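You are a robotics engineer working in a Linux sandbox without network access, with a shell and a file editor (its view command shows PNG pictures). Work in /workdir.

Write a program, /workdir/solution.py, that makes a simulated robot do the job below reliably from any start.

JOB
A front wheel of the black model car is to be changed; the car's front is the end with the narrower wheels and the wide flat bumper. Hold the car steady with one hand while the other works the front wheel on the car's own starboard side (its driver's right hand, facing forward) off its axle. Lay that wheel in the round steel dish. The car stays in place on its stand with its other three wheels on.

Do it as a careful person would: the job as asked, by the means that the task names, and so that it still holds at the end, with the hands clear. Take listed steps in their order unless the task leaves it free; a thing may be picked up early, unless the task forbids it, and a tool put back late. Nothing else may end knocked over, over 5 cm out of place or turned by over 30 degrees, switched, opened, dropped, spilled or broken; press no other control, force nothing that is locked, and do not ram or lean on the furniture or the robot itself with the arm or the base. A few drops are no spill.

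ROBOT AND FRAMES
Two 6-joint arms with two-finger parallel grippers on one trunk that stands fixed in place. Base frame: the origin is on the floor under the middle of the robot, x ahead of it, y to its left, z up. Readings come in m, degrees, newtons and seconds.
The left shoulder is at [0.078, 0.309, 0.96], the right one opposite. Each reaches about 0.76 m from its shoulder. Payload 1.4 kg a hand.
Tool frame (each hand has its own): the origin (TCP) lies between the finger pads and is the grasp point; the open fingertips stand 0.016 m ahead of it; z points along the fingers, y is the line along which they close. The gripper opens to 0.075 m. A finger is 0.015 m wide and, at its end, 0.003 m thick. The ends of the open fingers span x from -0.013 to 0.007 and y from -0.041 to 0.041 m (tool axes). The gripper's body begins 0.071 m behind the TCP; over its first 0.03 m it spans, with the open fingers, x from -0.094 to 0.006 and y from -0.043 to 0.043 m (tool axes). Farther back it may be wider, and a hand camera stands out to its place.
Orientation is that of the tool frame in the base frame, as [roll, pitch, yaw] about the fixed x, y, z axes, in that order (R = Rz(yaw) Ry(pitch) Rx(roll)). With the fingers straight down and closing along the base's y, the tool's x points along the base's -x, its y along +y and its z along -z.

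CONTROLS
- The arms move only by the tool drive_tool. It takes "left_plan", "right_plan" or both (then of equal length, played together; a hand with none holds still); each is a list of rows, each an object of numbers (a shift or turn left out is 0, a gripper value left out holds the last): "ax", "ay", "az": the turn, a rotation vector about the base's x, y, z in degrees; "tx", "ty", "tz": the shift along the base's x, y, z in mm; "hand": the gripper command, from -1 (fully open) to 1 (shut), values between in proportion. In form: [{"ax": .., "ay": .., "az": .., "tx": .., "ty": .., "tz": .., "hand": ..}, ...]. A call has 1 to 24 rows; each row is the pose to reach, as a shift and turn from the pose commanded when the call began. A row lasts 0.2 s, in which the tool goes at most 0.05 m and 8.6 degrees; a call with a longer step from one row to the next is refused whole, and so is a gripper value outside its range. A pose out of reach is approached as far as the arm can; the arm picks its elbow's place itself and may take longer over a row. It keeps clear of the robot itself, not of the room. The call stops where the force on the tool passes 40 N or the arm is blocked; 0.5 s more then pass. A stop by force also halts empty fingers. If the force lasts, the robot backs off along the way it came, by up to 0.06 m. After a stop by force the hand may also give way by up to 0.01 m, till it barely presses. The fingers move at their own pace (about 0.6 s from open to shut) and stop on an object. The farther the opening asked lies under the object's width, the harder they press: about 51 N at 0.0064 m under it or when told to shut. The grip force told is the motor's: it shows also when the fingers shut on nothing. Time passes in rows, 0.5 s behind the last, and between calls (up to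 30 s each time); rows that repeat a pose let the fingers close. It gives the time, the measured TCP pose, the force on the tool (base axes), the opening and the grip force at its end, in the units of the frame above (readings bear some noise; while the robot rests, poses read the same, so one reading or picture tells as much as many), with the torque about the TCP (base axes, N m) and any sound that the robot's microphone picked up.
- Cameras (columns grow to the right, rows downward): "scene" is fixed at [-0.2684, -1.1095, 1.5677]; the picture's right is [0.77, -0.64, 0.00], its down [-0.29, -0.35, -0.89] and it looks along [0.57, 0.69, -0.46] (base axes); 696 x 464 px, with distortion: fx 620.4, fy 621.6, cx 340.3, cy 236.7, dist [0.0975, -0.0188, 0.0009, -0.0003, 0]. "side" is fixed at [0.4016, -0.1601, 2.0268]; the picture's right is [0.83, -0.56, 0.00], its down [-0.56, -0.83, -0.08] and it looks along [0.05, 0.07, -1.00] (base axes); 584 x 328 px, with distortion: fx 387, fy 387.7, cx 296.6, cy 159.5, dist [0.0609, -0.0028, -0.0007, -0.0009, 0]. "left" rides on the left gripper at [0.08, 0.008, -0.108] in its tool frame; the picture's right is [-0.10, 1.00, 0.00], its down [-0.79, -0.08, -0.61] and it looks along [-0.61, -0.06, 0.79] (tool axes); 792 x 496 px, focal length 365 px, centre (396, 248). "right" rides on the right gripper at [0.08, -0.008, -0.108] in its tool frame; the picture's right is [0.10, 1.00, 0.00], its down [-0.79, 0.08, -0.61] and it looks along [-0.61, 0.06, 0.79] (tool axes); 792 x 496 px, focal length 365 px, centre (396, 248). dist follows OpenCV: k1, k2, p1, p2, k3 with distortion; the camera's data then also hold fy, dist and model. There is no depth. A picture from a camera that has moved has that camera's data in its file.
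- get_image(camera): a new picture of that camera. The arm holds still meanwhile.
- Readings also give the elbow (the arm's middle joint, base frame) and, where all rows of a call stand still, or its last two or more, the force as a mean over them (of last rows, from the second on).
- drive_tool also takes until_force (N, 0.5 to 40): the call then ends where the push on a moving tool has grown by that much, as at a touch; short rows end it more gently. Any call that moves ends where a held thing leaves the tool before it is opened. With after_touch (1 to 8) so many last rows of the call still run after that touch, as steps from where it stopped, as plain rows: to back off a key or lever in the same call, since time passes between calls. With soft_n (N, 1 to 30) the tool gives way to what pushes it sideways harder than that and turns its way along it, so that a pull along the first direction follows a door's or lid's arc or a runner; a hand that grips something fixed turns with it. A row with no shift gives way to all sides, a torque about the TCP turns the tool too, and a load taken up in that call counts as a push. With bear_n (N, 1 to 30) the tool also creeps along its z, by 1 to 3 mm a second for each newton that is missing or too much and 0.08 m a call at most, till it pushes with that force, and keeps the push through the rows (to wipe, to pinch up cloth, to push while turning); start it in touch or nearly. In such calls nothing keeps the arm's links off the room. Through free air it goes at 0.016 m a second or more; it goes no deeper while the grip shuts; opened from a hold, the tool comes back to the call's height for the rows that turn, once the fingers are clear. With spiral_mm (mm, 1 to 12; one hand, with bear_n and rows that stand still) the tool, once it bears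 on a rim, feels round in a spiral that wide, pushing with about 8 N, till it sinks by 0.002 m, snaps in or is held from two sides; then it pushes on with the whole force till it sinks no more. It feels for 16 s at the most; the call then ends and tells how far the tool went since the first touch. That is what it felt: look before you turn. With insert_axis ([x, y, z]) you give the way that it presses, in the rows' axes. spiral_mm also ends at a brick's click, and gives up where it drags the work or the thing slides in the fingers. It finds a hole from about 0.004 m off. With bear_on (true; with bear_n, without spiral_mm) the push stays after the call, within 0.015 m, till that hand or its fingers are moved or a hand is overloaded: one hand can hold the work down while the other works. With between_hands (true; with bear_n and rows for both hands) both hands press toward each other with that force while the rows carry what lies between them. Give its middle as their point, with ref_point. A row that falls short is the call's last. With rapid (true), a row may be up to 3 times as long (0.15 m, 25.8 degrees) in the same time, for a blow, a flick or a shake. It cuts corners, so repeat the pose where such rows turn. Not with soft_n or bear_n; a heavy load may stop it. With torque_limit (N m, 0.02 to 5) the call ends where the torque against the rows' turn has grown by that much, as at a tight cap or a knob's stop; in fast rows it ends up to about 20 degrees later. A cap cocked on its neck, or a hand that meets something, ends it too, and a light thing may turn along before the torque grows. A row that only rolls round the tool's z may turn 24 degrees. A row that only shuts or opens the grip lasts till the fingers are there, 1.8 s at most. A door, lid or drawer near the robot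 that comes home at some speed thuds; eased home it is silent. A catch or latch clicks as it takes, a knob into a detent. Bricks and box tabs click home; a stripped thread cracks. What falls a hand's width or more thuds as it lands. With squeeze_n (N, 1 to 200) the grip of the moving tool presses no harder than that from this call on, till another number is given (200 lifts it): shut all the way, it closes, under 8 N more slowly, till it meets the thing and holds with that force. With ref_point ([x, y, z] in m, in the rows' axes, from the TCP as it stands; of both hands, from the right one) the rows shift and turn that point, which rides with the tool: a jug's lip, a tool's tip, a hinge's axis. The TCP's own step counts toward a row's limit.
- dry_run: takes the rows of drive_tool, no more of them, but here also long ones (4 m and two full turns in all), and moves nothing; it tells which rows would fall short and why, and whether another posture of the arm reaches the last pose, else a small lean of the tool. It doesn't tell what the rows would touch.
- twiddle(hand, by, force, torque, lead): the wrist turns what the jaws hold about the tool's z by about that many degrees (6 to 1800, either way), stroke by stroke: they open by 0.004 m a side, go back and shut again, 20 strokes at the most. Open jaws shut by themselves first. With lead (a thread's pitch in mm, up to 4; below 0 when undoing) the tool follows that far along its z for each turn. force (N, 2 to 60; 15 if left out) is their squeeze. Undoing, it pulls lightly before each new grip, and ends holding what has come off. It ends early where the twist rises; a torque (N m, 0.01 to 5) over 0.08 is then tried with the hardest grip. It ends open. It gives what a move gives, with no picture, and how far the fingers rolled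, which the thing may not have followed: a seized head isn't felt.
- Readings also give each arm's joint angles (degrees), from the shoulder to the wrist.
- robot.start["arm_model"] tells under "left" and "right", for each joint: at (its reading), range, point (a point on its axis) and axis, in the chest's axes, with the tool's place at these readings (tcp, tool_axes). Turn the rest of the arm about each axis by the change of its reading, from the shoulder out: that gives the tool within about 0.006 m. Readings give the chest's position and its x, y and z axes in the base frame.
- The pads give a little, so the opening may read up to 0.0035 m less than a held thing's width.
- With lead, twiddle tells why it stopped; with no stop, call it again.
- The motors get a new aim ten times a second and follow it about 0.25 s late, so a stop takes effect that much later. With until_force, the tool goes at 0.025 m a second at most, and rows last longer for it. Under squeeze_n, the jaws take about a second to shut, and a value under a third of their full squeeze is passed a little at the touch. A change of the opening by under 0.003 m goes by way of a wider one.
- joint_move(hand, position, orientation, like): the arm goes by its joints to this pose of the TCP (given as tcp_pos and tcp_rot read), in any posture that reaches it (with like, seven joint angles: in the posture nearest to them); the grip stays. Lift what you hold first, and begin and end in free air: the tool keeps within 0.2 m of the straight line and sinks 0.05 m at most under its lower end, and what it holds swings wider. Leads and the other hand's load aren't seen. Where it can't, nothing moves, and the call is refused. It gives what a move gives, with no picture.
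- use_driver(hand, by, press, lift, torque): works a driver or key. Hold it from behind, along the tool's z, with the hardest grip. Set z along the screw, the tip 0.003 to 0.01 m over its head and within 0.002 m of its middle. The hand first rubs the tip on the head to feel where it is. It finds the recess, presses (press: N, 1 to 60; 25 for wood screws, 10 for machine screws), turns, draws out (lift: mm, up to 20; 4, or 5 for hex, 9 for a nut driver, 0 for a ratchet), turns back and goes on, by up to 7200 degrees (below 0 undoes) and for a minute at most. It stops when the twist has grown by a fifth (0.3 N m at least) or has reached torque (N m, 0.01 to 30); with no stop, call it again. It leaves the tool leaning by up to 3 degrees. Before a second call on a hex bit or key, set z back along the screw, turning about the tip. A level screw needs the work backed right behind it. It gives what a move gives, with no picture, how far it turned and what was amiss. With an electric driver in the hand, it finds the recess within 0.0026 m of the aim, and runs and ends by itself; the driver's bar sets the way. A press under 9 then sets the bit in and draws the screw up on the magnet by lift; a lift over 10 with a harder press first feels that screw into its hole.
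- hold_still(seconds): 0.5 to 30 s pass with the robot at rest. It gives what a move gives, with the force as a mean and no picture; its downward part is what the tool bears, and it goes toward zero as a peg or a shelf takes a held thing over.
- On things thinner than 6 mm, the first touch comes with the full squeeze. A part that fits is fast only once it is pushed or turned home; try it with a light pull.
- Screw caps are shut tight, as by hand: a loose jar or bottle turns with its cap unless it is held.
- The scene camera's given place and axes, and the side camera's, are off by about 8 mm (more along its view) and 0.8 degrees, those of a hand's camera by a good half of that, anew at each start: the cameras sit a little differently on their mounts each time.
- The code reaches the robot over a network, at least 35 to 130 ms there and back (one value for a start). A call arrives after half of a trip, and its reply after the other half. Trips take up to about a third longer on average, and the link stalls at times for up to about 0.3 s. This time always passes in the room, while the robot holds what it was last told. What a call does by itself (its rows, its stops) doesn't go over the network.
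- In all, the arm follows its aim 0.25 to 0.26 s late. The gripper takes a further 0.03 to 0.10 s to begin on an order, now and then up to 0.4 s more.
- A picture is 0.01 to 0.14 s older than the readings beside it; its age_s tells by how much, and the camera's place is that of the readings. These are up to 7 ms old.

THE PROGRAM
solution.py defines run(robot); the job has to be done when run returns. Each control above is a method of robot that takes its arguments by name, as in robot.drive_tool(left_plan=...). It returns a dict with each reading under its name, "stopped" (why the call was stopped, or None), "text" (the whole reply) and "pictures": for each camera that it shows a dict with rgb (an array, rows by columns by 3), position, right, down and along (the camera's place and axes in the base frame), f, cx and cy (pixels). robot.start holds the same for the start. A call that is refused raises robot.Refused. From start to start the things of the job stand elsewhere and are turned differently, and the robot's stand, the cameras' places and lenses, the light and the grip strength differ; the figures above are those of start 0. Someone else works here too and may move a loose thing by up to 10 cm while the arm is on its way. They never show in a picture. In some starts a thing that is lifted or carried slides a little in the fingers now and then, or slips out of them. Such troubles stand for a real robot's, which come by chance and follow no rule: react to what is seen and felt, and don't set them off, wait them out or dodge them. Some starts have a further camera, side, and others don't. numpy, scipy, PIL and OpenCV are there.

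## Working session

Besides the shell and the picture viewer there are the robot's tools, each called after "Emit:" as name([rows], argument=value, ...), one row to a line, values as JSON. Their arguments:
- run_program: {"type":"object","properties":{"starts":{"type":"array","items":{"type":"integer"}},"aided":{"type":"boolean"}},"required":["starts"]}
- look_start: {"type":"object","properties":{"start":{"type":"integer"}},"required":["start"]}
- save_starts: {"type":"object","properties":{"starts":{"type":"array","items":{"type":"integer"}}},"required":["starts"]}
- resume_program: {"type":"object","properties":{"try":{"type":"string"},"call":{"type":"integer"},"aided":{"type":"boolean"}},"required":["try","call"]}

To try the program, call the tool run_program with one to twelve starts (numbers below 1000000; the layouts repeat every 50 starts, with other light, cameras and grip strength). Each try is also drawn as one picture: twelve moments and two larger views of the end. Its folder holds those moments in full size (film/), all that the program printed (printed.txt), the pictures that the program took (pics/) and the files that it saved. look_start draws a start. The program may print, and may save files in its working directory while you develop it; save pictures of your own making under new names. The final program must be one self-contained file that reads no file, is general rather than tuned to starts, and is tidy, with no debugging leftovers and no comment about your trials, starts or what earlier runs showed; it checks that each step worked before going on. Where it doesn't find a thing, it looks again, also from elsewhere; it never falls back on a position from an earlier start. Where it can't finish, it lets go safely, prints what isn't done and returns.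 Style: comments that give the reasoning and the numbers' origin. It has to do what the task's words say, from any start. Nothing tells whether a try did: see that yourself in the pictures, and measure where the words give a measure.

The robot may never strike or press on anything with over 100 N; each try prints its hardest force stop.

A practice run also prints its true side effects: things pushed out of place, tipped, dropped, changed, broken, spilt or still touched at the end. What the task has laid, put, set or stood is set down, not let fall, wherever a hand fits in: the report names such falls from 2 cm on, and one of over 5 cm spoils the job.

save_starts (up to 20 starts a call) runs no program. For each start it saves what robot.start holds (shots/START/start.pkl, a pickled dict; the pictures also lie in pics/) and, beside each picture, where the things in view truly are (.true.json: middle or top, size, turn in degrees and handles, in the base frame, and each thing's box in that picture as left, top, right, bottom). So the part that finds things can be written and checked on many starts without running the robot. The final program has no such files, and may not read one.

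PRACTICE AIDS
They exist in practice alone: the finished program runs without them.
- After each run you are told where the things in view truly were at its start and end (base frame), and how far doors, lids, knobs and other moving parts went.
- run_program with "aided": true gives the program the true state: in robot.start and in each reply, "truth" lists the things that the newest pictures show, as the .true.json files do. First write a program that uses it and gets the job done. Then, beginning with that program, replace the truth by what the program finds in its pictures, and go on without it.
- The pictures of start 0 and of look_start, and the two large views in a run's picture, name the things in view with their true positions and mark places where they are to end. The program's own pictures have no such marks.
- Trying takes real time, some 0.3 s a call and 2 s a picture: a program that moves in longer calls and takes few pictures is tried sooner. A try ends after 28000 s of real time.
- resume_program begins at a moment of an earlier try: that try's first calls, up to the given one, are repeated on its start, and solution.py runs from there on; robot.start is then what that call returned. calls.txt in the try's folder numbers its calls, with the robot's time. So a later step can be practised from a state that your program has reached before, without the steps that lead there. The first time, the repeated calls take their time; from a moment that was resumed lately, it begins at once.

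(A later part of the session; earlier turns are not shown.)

```bash
cd /workdir; cat dev/main.py
```

```text
"""Take the starboard front wheel off the model car and lay it in the steel dish.

The left hand presses the car onto its stand while the right hand grips the tyre
across its diameter, pulls it off along the axle and lays it flat in the dish.

The arms' readings are off by up to a few centimetres, differently in each posture,
and the open jaws clear the tyre by only 3 mm a side. So each hand finds its target
with its own camera, and again at every step as it closes in: camera and fingers
share the error, which then cancels.

Units are metres, degrees and newtons.
"""
import itertools
from collections import namedtuple

import cv2
import numpy as np
from scipy import ndimage
from scipy.optimize import least_squares
from scipy.spatial.transform import Rotation


class Setback(Exception):
    """A step did not work; the text says how."""


# ------------------------------------------------------------------ geometry

X, Y, UP = np.eye(3)
ORIGIN = np.zeros(3)


class Pose(namedtuple('Pose', 'pos rot score', defaults=[0.0])):
    """Where a thing is; score tells how well its outline was seen there (0 to 1)."""

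    def at(self, points):
        """The thing's own points in the outer frame."""
        return self.pos + np.asarray(points) @ self.rot.T

    def carry(self, inner):
        """A pose that is given in this frame, in the outer frame."""
        return Pose(self.at(inner.pos), self.rot @ inner.rot)

    def relate(self, outer):
        """A pose that is given in the outer frame, in this frame."""
        return Pose((outer.pos - self.pos) @ self.rot, self.rot.T @ outer.rot)


def turn(vector):
    return Rotation.from_rotvec(vector, degrees=True).as_matrix()


def rotvec(rot):
    return Rotation.from_matrix(rot).as_rotvec(degrees=True)


def heading(vector):
    return np.degrees(np.arctan2(vector[1], vector[0]))


def level_distance(one, other):
    return np.linalg.norm((one.pos - other.pos)[:2])


def pointing(pitch, yaw=0.0, roll=0.0):
    """A tool raised from straight down by pitch, toward yaw, and rolled about its fingers."""
    return turn(UP * yaw) @ turn(Y * (180 - pitch)) @ turn(UP * roll)


def box(xs, ys, zs):
    return np.array(list(itertools.product(xs, ys, zs)), float)


def rings(radius, *xs):
    """Circles round the x axis; two of them span a cylinder."""
    angles = np.linspace(0, 2 * np.pi, 48, endpoint=False)
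    return np.array([(x, radius * np.cos(a), radius * np.sin(a)) for x in xs for a in angles])


# -------------------------------------------------------------------- models
# A model is a list of convex parts: (corner points, tint, probes along the outline).
# A tint weighs log red, green and blue such that the part exceeds its surroundings
# by 1 or more. Only differences across an outline count, so exposure and colour cast
# drop out. The sizes are the things' own, measured in pictures from several sides.

BLACK = np.float32([-2, 0, 0])  # bench, floor and wall are all rich in red
GREEN = np.float32([-2, 2, 0])
ORANGE = np.float32([2, 0, -2])
STEEL = np.float32([0, -3, 3])  # grey on a yellow bench

# A front wheel, x along the axle and inboard. Off the ground, light shows through its spokes.
WHEEL_RADIUS, WHEEL_HALF = 0.0345, 0.0175
TYRE = rings(WHEEL_RADIUS, -WHEEL_HALF, WHEEL_HALF)
LOOSE_WHEEL = [(TYRE, BLACK, 90)]
WHEEL = LOOSE_WHEEL + [(rings(0.023, -0.016), -BLACK, 60)]
LYING = turn(Y * 90)
STANDING = [turn(UP * yaw) for yaw in range(0, 180, 45)]
LEANING = [turn(UP * yaw) @ turn(Y * 45) for yaw in range(0, 360, 60)]

# The car, from the middle of its starboard front wheel: x to port, y aft, z up.
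# The bumper and the narrow and wide wheels tell which end is which.
STRAPS = np.array([[0.0295, 0.085, 0.019], [0.0295, 0.178, 0.019]])
STRAP = np.vstack([box((-0.0245, 0.0245), (-0.008, 0.008), (0,)),
                   box((-0.0325,), (-0.008, 0.008), (-0.014,))])
SLEEVE = np.vstack([box((0.065,), (0.053, 0.059), (0.022, 0.032)),
                    box((0.091,), (0.054, 0.060), (0.026, 0.036))])
BUMPER = box((-0.0165, 0.2195), (-0.09, -0.054), (-0.015,))
PORT_HOLLOW = rings(0.0257, 0.175) + [0, 0.008, 0.017]
REAR_TYRE = rings(0.036, -0.032, 0.032) + [0.004, 0.291, 0.005]
NOSE = [(PORT_HOLLOW, BLACK, 25), (STRAP + STRAPS[0], GREEN, 30), (SLEEVE, ORANGE, 30),
        (TYRE, BLACK, 50)]
CAR = NOSE + [(STRAP + STRAPS[1], GREEN, 30), (REAR_TYRE, BLACK, 50), (BUMPER, STEEL, 30)]
# All of the car behind its bumper, down to the bench.
CHASSIS = box((0.01, 0.23), (-0.06, 0.36), (-0.046, 0.03))
# Where to hold: near the line of the pull, and clear of the switch and the leads. It is
# the middle of the 16 mm ledge along the top deck's near edge; farther in, fingertips skid.
DECK = np.array([0.070, 0.029, 0.017])

# The dish, from the middle of its rim.
DISH_RADIUS, DISH_DEPTH, DISH_HEIGHT = 0.073, 0.0285, 0.042
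DISH = [(rings(DISH_RADIUS, 0)[:, ::-1], STEEL, 80)]

# The hand, in the tool frame; the finger is given from its pad outward.
TIP = UP * 0.016
FINGER = np.array([(0.004, -0.001, 0.018), (0.004, 0.003, 0.018),
                   (0.004, 0.025, -0.06), (-0.09, -0.001, -0.06)])
PALM = box((-0.09, 0.004), (-0.06, 0.06), (-0.061, -0.09))
# The middle of a held wheel. The pads widen toward -x, so there the tyre is 13 mm from their
# edge. They overlap it by 25 mm: a firm hold, but too little to wedge between open jaws.
HOLD = np.array([-0.008, 0, 0.008])


def underside(rot):
    """From the middle of a wheel that is turned so, down to its lowest point."""
    upright = abs(rot[2, 0])
    return WHEEL_HALF * upright + WHEEL_RADIUS * np.sqrt(max(0, 1 - upright ** 2))


# -------------------------------------------------------------------- vision

def sample(image, pixels):
    return cv2.remap(image, pixels.astype(np.float32), None, cv2.INTER_LINEAR,
                     borderMode=cv2.BORDER_REPLICATE)


class View:
    """A hand camera's picture, in which models are found by their outlines."""

    def __init__(self, picture, mount):
        axes = np.array([picture['right'], picture['down'], picture['along']], float).T
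        self.axes = Rotation.from_matrix(axes).as_matrix()
        self.pos = np.array(picture['position']) + self.axes @ mount
        self.focal, self.centre = picture['f'], np.array([picture['cx'], picture['cy']])
        # The blur and the added 8 keep the grain in black parts from counting as contrast.
        self.log = np.log(cv2.GaussianBlur(np.float32(picture['rgb']), (0, 0), 0.8) + 8)
        self.clear = np.zeros(self.log.shape[:2], np.float32)
        self.clear[2:-2, 2:-2] = 1

    def project(self, points):
        local = (points - self.pos) @ self.axes
        return local[..., :2] / np.maximum(local[..., 2:], 0.01) * self.focal + self.centre

    def ray(self, pixel):
        return self.axes @ np.r_[(pixel - self.centre) / self.focal, 1]

    def hide(self, points):
        """Ignore what lies behind this solid."""
        cv2.fillConvexPoly(self.clear, cv2.convexHull(np.int32(self.project(points))), 0)

    def darkness(self, point):
        return cv2.getRectSubPix(self.log @ BLACK, (15, 15), self.project(point)).mean()

    def outline(self, corners, pose, count):
        """Evenly spaced points on a part's outline, and their outward normals in the picture."""
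        pixels = self.project(pose.at(corners))
        hull = cv2.convexHull(np.float32(pixels), returnPoints=False)[:, 0]
        after = np.roll(hull, -1)
        sides = pixels[after] - pixels[hull]
        lengths = np.linalg.norm(sides, axis=1) + 1e-9
        ends = np.cumsum(lengths)
        marks = (np.arange(count) + 0.5) * ends[-1] / count
        i = np.searchsorted(ends, marks)
        rest = ((ends[i] - marks) / lengths[i])[:, None]
        points = corners[hull[i]] * rest + corners[after[i]] * (1 - rest)
        return points, sides[i, ::-1] * [1, -1] / lengths[i, None]

    def match(self, model, pose, moves, gap):
        """For each move (shift, turn) of the pose: the mean contrast between gap pixels
        inside and outside the model's outlines, and the share of them that is in view."""
        pivot = np.mean([corners.mean(0) for corners, _, _ in model], axis=0)
        turns = (turn(moves[:, 3:]) @ pose.rot).transpose(0, 2, 1)
        contrast, seen = [], []
        for corners, tint, count in model:
            points, normals = self.outline(corners, pose, count)
            pixels = self.project(pose.at(pivot) + moves[:, None, :3] + (points - pivot) @ turns)
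            image = cv2.GaussianBlur(self.log @ tint, (0, 0), gap / 2.5)
            step = sample(image, pixels - gap * normals) - sample(image, pixels + gap * normals)
            seen.append(sample(self.clear, pixels))
            contrast.append(np.tanh(step) * seen[-1])
        return np.hstack(contrast).mean(1), np.hstack(seen).mean(1)

    def refine(self, model, pose, shift, angle):
        """Fit a model that is within about shift and angle of the pose. Each round draws
        poses round the best of the last, and looks at a narrower band along the outline."""
        random = np.random.default_rng(0)
        pivot = np.mean([corners.mean(0) for corners, _, _ in model], axis=0)
        spread = np.r_[np.broadcast_to(shift, 3), np.broadcast_to(angle, 3)]
        widest = 0.6 * np.max(shift) * self.focal / np.linalg.norm(pose.at(pivot) - self.pos)
        scatter, drift = np.eye(6), np.zeros(6)
        for gap in np.geomspace(max(widest, 2), 1.5, 12):
            draws = random.multivariate_normal(np.zeros(6), scatter, 500)
            contrast, _ = self.match(model, pose, draws * spread, gap)
            # A slight pull toward the guess settles what the picture leaves open.
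            best = draws[np.argsort(0.01 * ((draws + drift) ** 2).sum(1) - contrast)[:40]]
            scatter = 0.25 * scatter + 0.75 * best.T @ best / len(best)
            drift += best.mean(0)
            move = best.mean(0) * spread
            rot = turn(move[3:]) @ pose.rot
            pose = Pose(pose.at(pivot) + move[:3] - rot @ pivot, rot)
        contrast, seen = self.match(model, pose, np.zeros((1, 6)), 2.5)
        # Up to half of the outline may be hidden without lowering the score.
        return pose._replace(score=contrast[0] / max(seen[0], 0.5))

    def search(self, model, pose, span, angle):
        """Find a model anywhere within span of the pose: refine the likeliest few places."""
        count = 20000
        span = np.broadcast_to(span, 3)
        moves = np.zeros((count, 6))
        moves[:, :3] = np.random.default_rng(0).uniform(-span, span, (count, 3))
        pitch = max(0.005, np.cbrt(np.prod(2 * span) / count))
        gap = 0.6 * pitch * self.focal / np.linalg.norm(pose.pos - self.pos)
        contrast, _ = self.match(model, pose, moves, gap)
        fits = []
        for _ in range(3):
            shift = moves[contrast.argmax(), :3]
            fits.append(self.refine(model, Pose(pose.pos + shift, pose.rot), pitch, angle))
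            contrast[np.linalg.norm(moves[:, :3] - shift, axis=1) < 3 * pitch] = -1
        return likeliest(fits)

    def travelled(self, earlier, point, direction):
        """How far what was at the point in an earlier view has moved along a direction."""
        size = np.array([121, 81])
        patch = cv2.getRectSubPix(earlier.log, size, earlier.project(point))
        corner = cv2.minMaxLoc(cv2.matchTemplate(self.log, patch, cv2.TM_CCOEFF_NORMED))[3]
        per_metre = (self.project(point + direction * 0.01) - self.project(point)) / 0.01
        return (corner + size // 2 - self.project(point)) @ per_metre / (per_metre @ per_metre)


def likeliest(fits):
    return max(fits, key=lambda fit: fit.score, default=Pose(ORIGIN, np.eye(3)))


def spot_car(view):
    """Take each pair of green patches for the battery straps, and fit the whole car to it."""
    green = ndimage.binary_opening(view.log @ GREEN > 0.8, iterations=2)
    labels, _ = ndimage.label(ndimage.binary_closing(green, iterations=3))
    largest = np.argsort(-np.bincount(labels.ravel())[1:])[:4] + 1
    rays = [view.ray(np.argwhere(labels == label).mean(0)[::-1]) for label in largest]
    rays = [ray / -ray[2] for ray in rays if ray[2] < 0]
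    fits = []
    for front, rear in itertools.permutations(rays, 2):
        # Both straps lie at one height, so their known spacing gives the distance.
        drop = np.linalg.norm(STRAPS[1] - STRAPS[0]) / np.linalg.norm(rear - front)
        if 0.12 < drop < 0.5:
            rot = turn(UP * (heading(rear - front) - 90))
            guess = Pose(view.pos + front * drop - rot @ STRAPS[0], rot)
            fits.append(view.refine(CAR, view.refine(CAR, guess, 0.015, (3, 3, 6)), 0.006, 3))
    return likeliest(fits)


def spot_wheel(view, ground, span, rot=LYING, angle=3):
    """The likeliest wheel that rests on a level surface, within span of this point."""
    return view.search(LOOSE_WHEEL, Pose(ground + UP * underside(rot), rot), span, angle)


# ---------------------------------------------------------------------- arms

# N m per radian, from how far each joint gives under a push. The wrist is the soft part.
STIFFNESS = np.array([80.0, 80.0, 80.0, 10.0, 10.0, 10.0])
OPEN, SHUT = -1, 1


def ramp(change, step):
    """Split a move (shift, turn) into rows; 6 degrees a row keeps under the limit of 8.6."""
    rows = max(1, np.linalg.norm(change[:3]) / step, np.linalg.norm(change[3:]) / 6)
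    return np.linspace(0, 1, int(np.ceil(rows)) + 1)[1:, None] * change


def difference(start, end):
    return np.r_[end.pos - start.pos, rotvec(end.rot @ start.rot.T)]


class Arm:
    """One arm with its gripper and camera. Both arms share the newest readings, and the
    leans: for each hand that presses on something, how far its command lies beyond it."""

    def __init__(self, robot, side, readings, leans):
        self.robot, self.side, self.readings, self.leans = robot, side, readings, leans
        model = robot.start['arm_model'][side]
        chest = Pose(np.array(robot.start['chest position']), np.eye(3))
        self.live = [i for i, axis in enumerate(model['axis']) if np.any(axis)]
        axes = np.array(model['axis'], float)[self.live]
        self.axes = axes / np.linalg.norm(axes, axis=1)[:, None]
        self.pivots = chest.at(model['point'])[self.live]
        self.zero = np.array(model['at'])[self.live]
        tool_axes = Rotation.from_matrix(np.transpose(model['tool_axes'])).as_matrix()
        self.zero_tool = chest.carry(Pose(model['tcp'], tool_axes))
        # The command runs ahead of the soft joints, so plans leave room before the
        # joints' stops, and more before the straight elbow, where the readings go astray.
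        self.low, self.high = np.array(model['range'], float)[self.live].T + [[6], [-6]]
        self.low[2] = 40
        self.mount = ORIGIN  # the camera's offset from its given place, in its own axes
        self.held = None     # the wheel's pose in the tool frame while it is gripped
        self.way_out = []    # tool poses that lead back into free air, the nearest last
< truncated lines 316-527 >
..., 10)), LOOSE_WHEEL_SEEN, 'the wheel')
    arm.travel(car.at(DECK) + UP * 0.015, rot, TIP, 0.01)
    arm.travel(car.at(DECK) - UP * 0.003, rot, TIP, 0.005)
    press_deck(arm, car, -UP * 5)
    return car, turn(UP * heading(car.relate(wheel).rot @ X))


def press_deck(arm, car, force):
    """Push, and make sure that it is the deck that bears the fingertips: the command lies
    several centimetres deep, so beside the deck they would sink, and on a fitting stay high."""
    arm.press(force)
    miss = (arm.tool.at(TIP) - car.at(DECK)) @ car.rot
    if np.any(np.abs(miss) > (0.03, 0.02, 0.014)):
        raise Setback('the left hand does not rest on the deck')


def grip_wheel(arm, model, wheel, rot, approach):
    """Bring the jaws round the tyre by sight and shut them. Returns the wheel in the hand.

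    Going straight in, a fingertip that is 3 mm off would butt against the wheel's face. So
    the jaws go in well to one side, where the round tyre leaves them a centimetre, and
    slide onto the diameter from there: if they touch then, they only glance."""
    aside = np.cross(rot @ Y, wheel.rot @ X)
    aside *= np.sign(aside @ rot @ [-1, 0, -2])  # toward the hand's body
    before = -approach * 0.036  # the fingertips are 10 mm short of the tyre

    def sight(wheel, offset):
        arm.settle(wheel.pos - rot @ HOLD + offset, rot, 0.0015)
        found = believed(arm.look().refine(model, wheel, 0.004, 2), WHEEL_SEEN, 'the wheel')
        return wheel._replace(pos=found.pos)

    first_seen = sight(wheel, before)
    arm.settle(first_seen.pos - rot @ HOLD + before + aside * 0.036, rot, 0.004)
    wheel = sight(first_seen, aside * 0.023)
    for _ in range(3):
        wheel = sight(wheel, ORIGIN)
        if np.linalg.norm(wheel.pos - first_seen.pos) > 0.014:
            raise Setback('a finger pushes the wheel ahead of it')
        miss = np.abs(arm.tool.relate(wheel).pos - HOLD)
        if np.all(miss < (0.003, 0.0018, 0.004)):
            break
    if np.any(miss > (0.008, 0.004, 0.008)):
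        raise Setback('the jaws cannot be lined up with the wheel')
    arm.grip(SHUT)
    if not grips_tyre(arm):
        raise Setback('the jaws did not close on the tyre')
    return arm.tool.relate(wheel)


def grips_tyre(arm):
    return abs(arm.width - 2 * WHEEL_RADIUS) < 0.0045


def pull_wheel(right, left, car, axle):
    """Pull in small steps, of about 7 N each, till the wheel pops out of its seat."""
    start, before = right.tool, left.look()
    for _ in range(7):
        right.nudge(-axle * 0.005)
        if 'pop' in right.heard:
            return
        if (start.pos - right.tool.pos) @ axle > 0.015:
            # Without the sound, the wheel is off only if the car stayed behind.
            if left.look().travelled(before, car.at(SLEEVE.mean(0)), -axle) < 0.004:
                return
            break
    right.settle(start.pos, start.rot, 0.003)  # puts the car back if it came along
    raise Setback('the wheel did not come off its axle')


def loosen_wheel(left, right, car):
    """Ends with the loosened wheel in the right hand, and the left hand on the car.
    Returns where the wheel sat, as the right arm reads it, and the axle's direction."""
    right.stand_by(car.pos[1] - 0.06, 25, 33)
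    seen = believed(right.look().search(CAR, car, 0.06, 3), CAR_SEEN, 'the car')
    # The car stands level; the mean of two cameras' headings is better than either.
    level = turn(UP * heading((car.rot + seen.rot) @ X))
    if abs(heading(level @ X)) > 45:
        raise Setback("the car's starboard side is turned away from the robot")
    wheel, rot = face_wheel(right, Pose(seen.pos, level))
    car, steer = touch_deck(left, car)
    axle = steer @ level @ X
    held = grip_wheel(right, WHEEL, Pose(wheel.pos, steer @ level), steer @ rot, axle)
    # The firm push comes last, as the robot would keep the right hand away from a command
    # that lies so deep. It slants against the pull, the more so the more the fingers do,
    # which spares the soft wrist; the stand's friction alone holds about 8 N of that.
    slant = np.linalg.norm(left.tool.rot[:2, 2])
    press_deck(left, car, level @ [11 * slant, -3 * slant, -15])
    seat = Pose(right.tool.at(held.pos), level)
    pull_wheel(right, left, car, axle)
    right.held = held
    return seat, axle


def take_over_bench(arm, seat, axle):
    """The wheel leaves its axle beyond the bench's edge. Take it over the bench by the
    shortest way, low and turned flat, where it would neither fall far nor roll."""
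    rot, aft = arm.tool.rot, seat.rot @ Y
    # The axle reaches through the wheel's whole width; 12 mm more allow for the hand's lag.
    arm.travel(seat.pos - axle * 0.047 + UP * 0.003, rot, arm.held.pos, 0.01)
    # Round the axle's end, then across the bumper, at a height that clears the dish's rim.
    arm.travel(seat.at((-0.043, -0.035, 0.035)), turn(aft * 15) @ rot, arm.held.pos)
    arm.way_out = []
    arm.travel(seat.at((0.09, -0.155, 0.042)), turn(aft * 90) @ rot, arm.held.pos)


# ------------------------------------------------------ laying it in the dish

def look_past_wheel(arm):
    """A picture with the held wheel hidden. Follows the wheel if it has slid in the jaws."""
    if not grips_tyre(arm):
        raise Setback('the wheel slipped out of the jaws')
    view = arm.look()
    wheel = view.refine(WHEEL, arm.tool.carry(arm.held), 0.004, 6)
    if wheel.score > WHEEL_IN_HAND:
        arm.held = arm.tool.relate(wheel)
    view.hide(arm.tool.carry(arm.held).at(TYRE * 1.05))
    return view


def bring_over(arm, spot, clearance, step=0.03, short=0.0):
    """Hold the wheel as flat as reach allows, with its lowest point so far over the spot,
    or at that height but short of the spot along the slant of the fingers."""
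    axis = arm.held.rot @ X
    if axis[2] < 0.7:  # taken standing, from above: a level hand would not fit into the dish
        axis = UP
    flat = Rotation.align_vectors([UP], [axis])[0].as_matrix()
    # The hand's slant to the axle adds to the reach when its body leans toward the robot.
    roll = 100 if axis[0] < 0 else 0
    wish = pointing(0, arm.bearing(spot), roll) @ flat
    rot = arm.reachable(spot + UP * (clearance + 0.025), wish, arm.held.pos, (1, 1, 0.15))
    lying = rot @ arm.held.rot
    # A slanting wheel tips forward from its low edge when it is let go; allow for that.
    back = (lying @ X * WHEEL_HALF + rot @ UP * short) * [1, 1, 0]
    arm.travel(spot - back + UP * (clearance + underside(lying)), rot, arm.held.pos, step)


def sight_dish(arm, dish):
    """Carry the wheel up to where the dish was, and find it anew."""
    for shift, height in ((ORIGIN, 0.035), (ORIGIN, 0.1), (Y * 0.1, 0.1), (-Y * 0.08, 0.1),
                          (-X * 0.08, 0.1)):
        # Stopping short keeps the dish in the picture, and the arm off the end of its reach.
        bring_over(arm, dish.pos + shift, height, short=height + DISH_DEPTH)
        guess = Pose(dish.pos, np.eye(3))
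        found = look_past_wheel(arm).search(DISH, guess, (0.14, 0.14, 0.035), (2, 2, 0))
        if found.score > DISH_SEEN:
            return found
    raise Setback('the dish is not to be seen')


def set_down(arm, floor):
    """Lower the wheel till it rests at about this height, let go and draw the hand off."""
    start = arm.tool.pos[2]
    for step in range(1, 16):
        before = arm.tool.pos[2]
        arm.nudge(-UP * 0.005)
        wheel = arm.tool.carry(arm.held)
        height = wheel.pos[2] - underside(wheel.rot) - floor
        lag = step * 0.005 - (start - arm.tool.pos[2])
        halted = before - arm.tool.pos[2] < 0.0013
        # Friction alone lets the hand trail by up to 15 mm; beyond that it is borne.
        if (halted and height < 0.006) or height < -0.005 or lag > 0.017:
            break
    held, arm.held = arm.held, None
    # The lag is added, so that the hand truly rises and does not drag the wheel sideways.
    away = arm.tool.pos - arm.tool.rot @ UP * 0.04 + UP * (0.015 + max(lag, 0))
    arm.way_out = [Pose(away + UP * 0.04 - X * 0.03, arm.tool.rot)]
    arm.grip(OPEN)
    arm.travel(away, arm.tool.rot, step=0.01)
    if arm.look().refine(WHEEL, arm.tool.carry(held), 0.003, 10).score > WHEEL_IN_HAND:
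        arm.held = held
        arm.grip(SHUT)
        raise Setback('the wheel stuck between the open jaws')


def lay_in_dish(arm, dish):
    # Someone may have moved the dish: follow it till it is found where it was expected.
    for _ in range(3):
        expected, dish = dish, sight_dish(arm, dish)
        if level_distance(dish, expected) < 0.04:
            break
    # First to just over the rim, then to just over the floor.
    for clearance in (DISH_DEPTH + 0.012, 0.015):
        bring_over(arm, dish.pos - UP * DISH_DEPTH, clearance, 0.01)
        arm.way_out = [Pose(arm.tool.pos + UP * 0.05, arm.tool.rot)]
        found = look_past_wheel(arm).search(DISH, dish, 0.02, (2, 2, 0))
        dish = believed(found, DISH_SEEN, 'the dish')
    bring_over(arm, dish.pos - UP * DISH_DEPTH, 0.006, 0.006)
    set_down(arm, dish.pos[2] - DISH_DEPTH)


# ---------------------------------------------------- fetching a fallen wheel

def look_past_car(arm, seat):
    """A picture with the car hidden: its black parts are easily taken for a wheel."""
    view = arm.look()
    view.hide(seat.at(CHASSIS))
    return view


def spot_fallen_wheels(arm, dish, seat, earlier):
    """Yield what looks like a wheel on the bench and was not there in the earlier view:
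    spare tyres lie there too. From afar, a standing wheel looks like a lying one."""
    for y, yaw in DISH_LOOKOUTS:
        arm.stand_by(y, yaw)
        view = look_past_car(arm, seat)
        ahead = np.r_[arm.tool.pos[:2], dish.pos[2] - DISH_HEIGHT] + turn(UP * yaw) @ X * 0.25
        for _ in range(3):
            wheel = spot_wheel(view, ahead, (0.2, 0.25, 0.015))
            view.hide(wheel.at(TYRE * 1.3))
            darker = view.darkness(wheel.pos) - earlier.darkness(wheel.pos) > 1.5
            # The dish was empty, but as it mirrors dark things, it need not have been bright.
            on_dish = level_distance(wheel, dish) < DISH_RADIUS
            if wheel.score > LOOSE_WHEEL_SEEN and (darker or on_dish):
                yield wheel


def pick_up(arm, wheel, bench, seat):
    """Take a loose wheel from above, with the jaws across a diameter.
    Returns False if it proves to be no wheel."""
    # Two looks, with the wheel at these places of the tool frame, well inside the picture.
    for ahead in ([-0.03, 0, 0.15], [0, 0, 0.085]):
        reach = arm.reachable(wheel.pos, pointing(15, arm.bearing(wheel.pos)))
        approach = reach @ UP
        across = np.cross(approach, wheel.rot @ X)
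        across *= np.copysign(1 / np.linalg.norm(across), across @ reach @ Y)
        rot = np.column_stack([np.cross(across, approach), across, approach])
        arm.travel(wheel.pos, rot, ahead)
        view, ground = look_past_car(arm, seat), np.r_[wheel.pos[:2], bench]
        wheel = likeliest(spot_wheel(view, ground, (0.06, 0.06, 0.02), way, 15)
                          for way in [LYING] + STANDING + LEANING)
        if wheel.score < LOOSE_WHEEL_NEAR:
            return False
    arm.way_out = [Pose(wheel.pos - approach * 0.03 + UP * 0.06, rot)]
    arm.held = grip_wheel(arm, LOOSE_WHEEL, wheel, rot, approach)
    return True


# ------------------------------------------------------------------- the job

ATTEMPTS = 5


class Job:
    """What has been found and done so far, so that a new attempt goes on from there."""

    def __init__(self, robot):
        shared = dict(robot.start), {}
        self.left, self.right = Arm(robot, 'left', *shared), Arm(robot, 'right', *shared)
        self.dish = None
        self.first_view = None  # the bench before the wheel came off
        self.seat = None        # where the wheel sat, once it is off

    @property
    def wheel_off(self):
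        return self.seat is not None

    def attempt(self):
        """Returns only when the wheel is seen in the dish, with both hands clear."""
        self.withdraw()
        if self.right.held is None:
            if self.wheel_off and self.wheel_in_dish():
                return
            self.fetch_wheel()
            self.withdraw()
        if self.right.held is None:
            raise Setback('the wheel slipped out of the jaws')
        lay_in_dish(self.right, self.dish)
        self.withdraw()
        if not self.wheel_in_dish():
            raise Setback('the wheel is not in the dish')

    def fetch_wheel(self):
        left, right = self.left, self.right
        if self.wheel_off:
            for wheel in spot_fallen_wheels(right, self.dish, self.seat, self.first_view):
                if pick_up(right, wheel, self.dish.pos[2] - DISH_HEIGHT, self.seat):
                    return
        # A wheel that slipped out early may still hang on its axle.
        calibrate(left, 0.2)
        calibrate(right, -0.2)
        car = find_car(left)
        if not self.wheel_off:
            # The rim is about as high as the axle.
            self.dish, self.first_view = find_dish(right, car.pos[2])
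        self.seat, axle = loosen_wheel(left, right, car)
        take_over_bench(right, self.seat, axle)

    def wheel_in_dish(self):
        self.dish, view = find_dish(self.right, self.dish.pos[2])
        wheel = spot_wheel(view, self.dish.pos - UP * DISH_DEPTH, (0.03, 0.03, 0.008))
        inside = level_distance(wheel, self.dish) < DISH_RADIUS - WHEEL_RADIUS
        return wheel.score > LOOSE_WHEEL_SEEN and inside

    def withdraw(self):
        """Take both hands back into free air; the right one keeps a wheel that is off."""
        left, right = self.left, self.right
        if right.held is None or not grips_tyre(right):
            right.held = None
            right.grip(OPEN)
            right.back_out()
        if left.way_out:
            left.back_out()
            left.stand_by(*CAR_LOOKOUTS[0])
        right.back_out()

    def give_up(self):
        """Put a held wheel down where the dish was last seen: if the dish has gone from
        there, it has left the bench free."""
        self.withdraw()
        if self.right.held is not None:
            bring_over(self.right, self.dish.pos, 0.02)
            set_down(self.right, self.dish.pos[2] - DISH_HEIGHT)
            self.withdraw()
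        self.right.stand_by(*DISH_LOOKOUTS[0])


def run(robot):
    job = Job(robot)
    for _ in range(ATTEMPTS):
        try:
            job.attempt()
            print('The starboard front wheel is off the car and lies in the dish.')
            return
        except Setback as why:
            print(f'Setback: {why}.')
    try:
        job.give_up()
    except Setback as why:
        print(f'Not done: the hands are not clear, as {why}.')
    print('Not done: the wheel is ' + ('not in the dish.' if job.wheel_off else 'still on the car.'))
```

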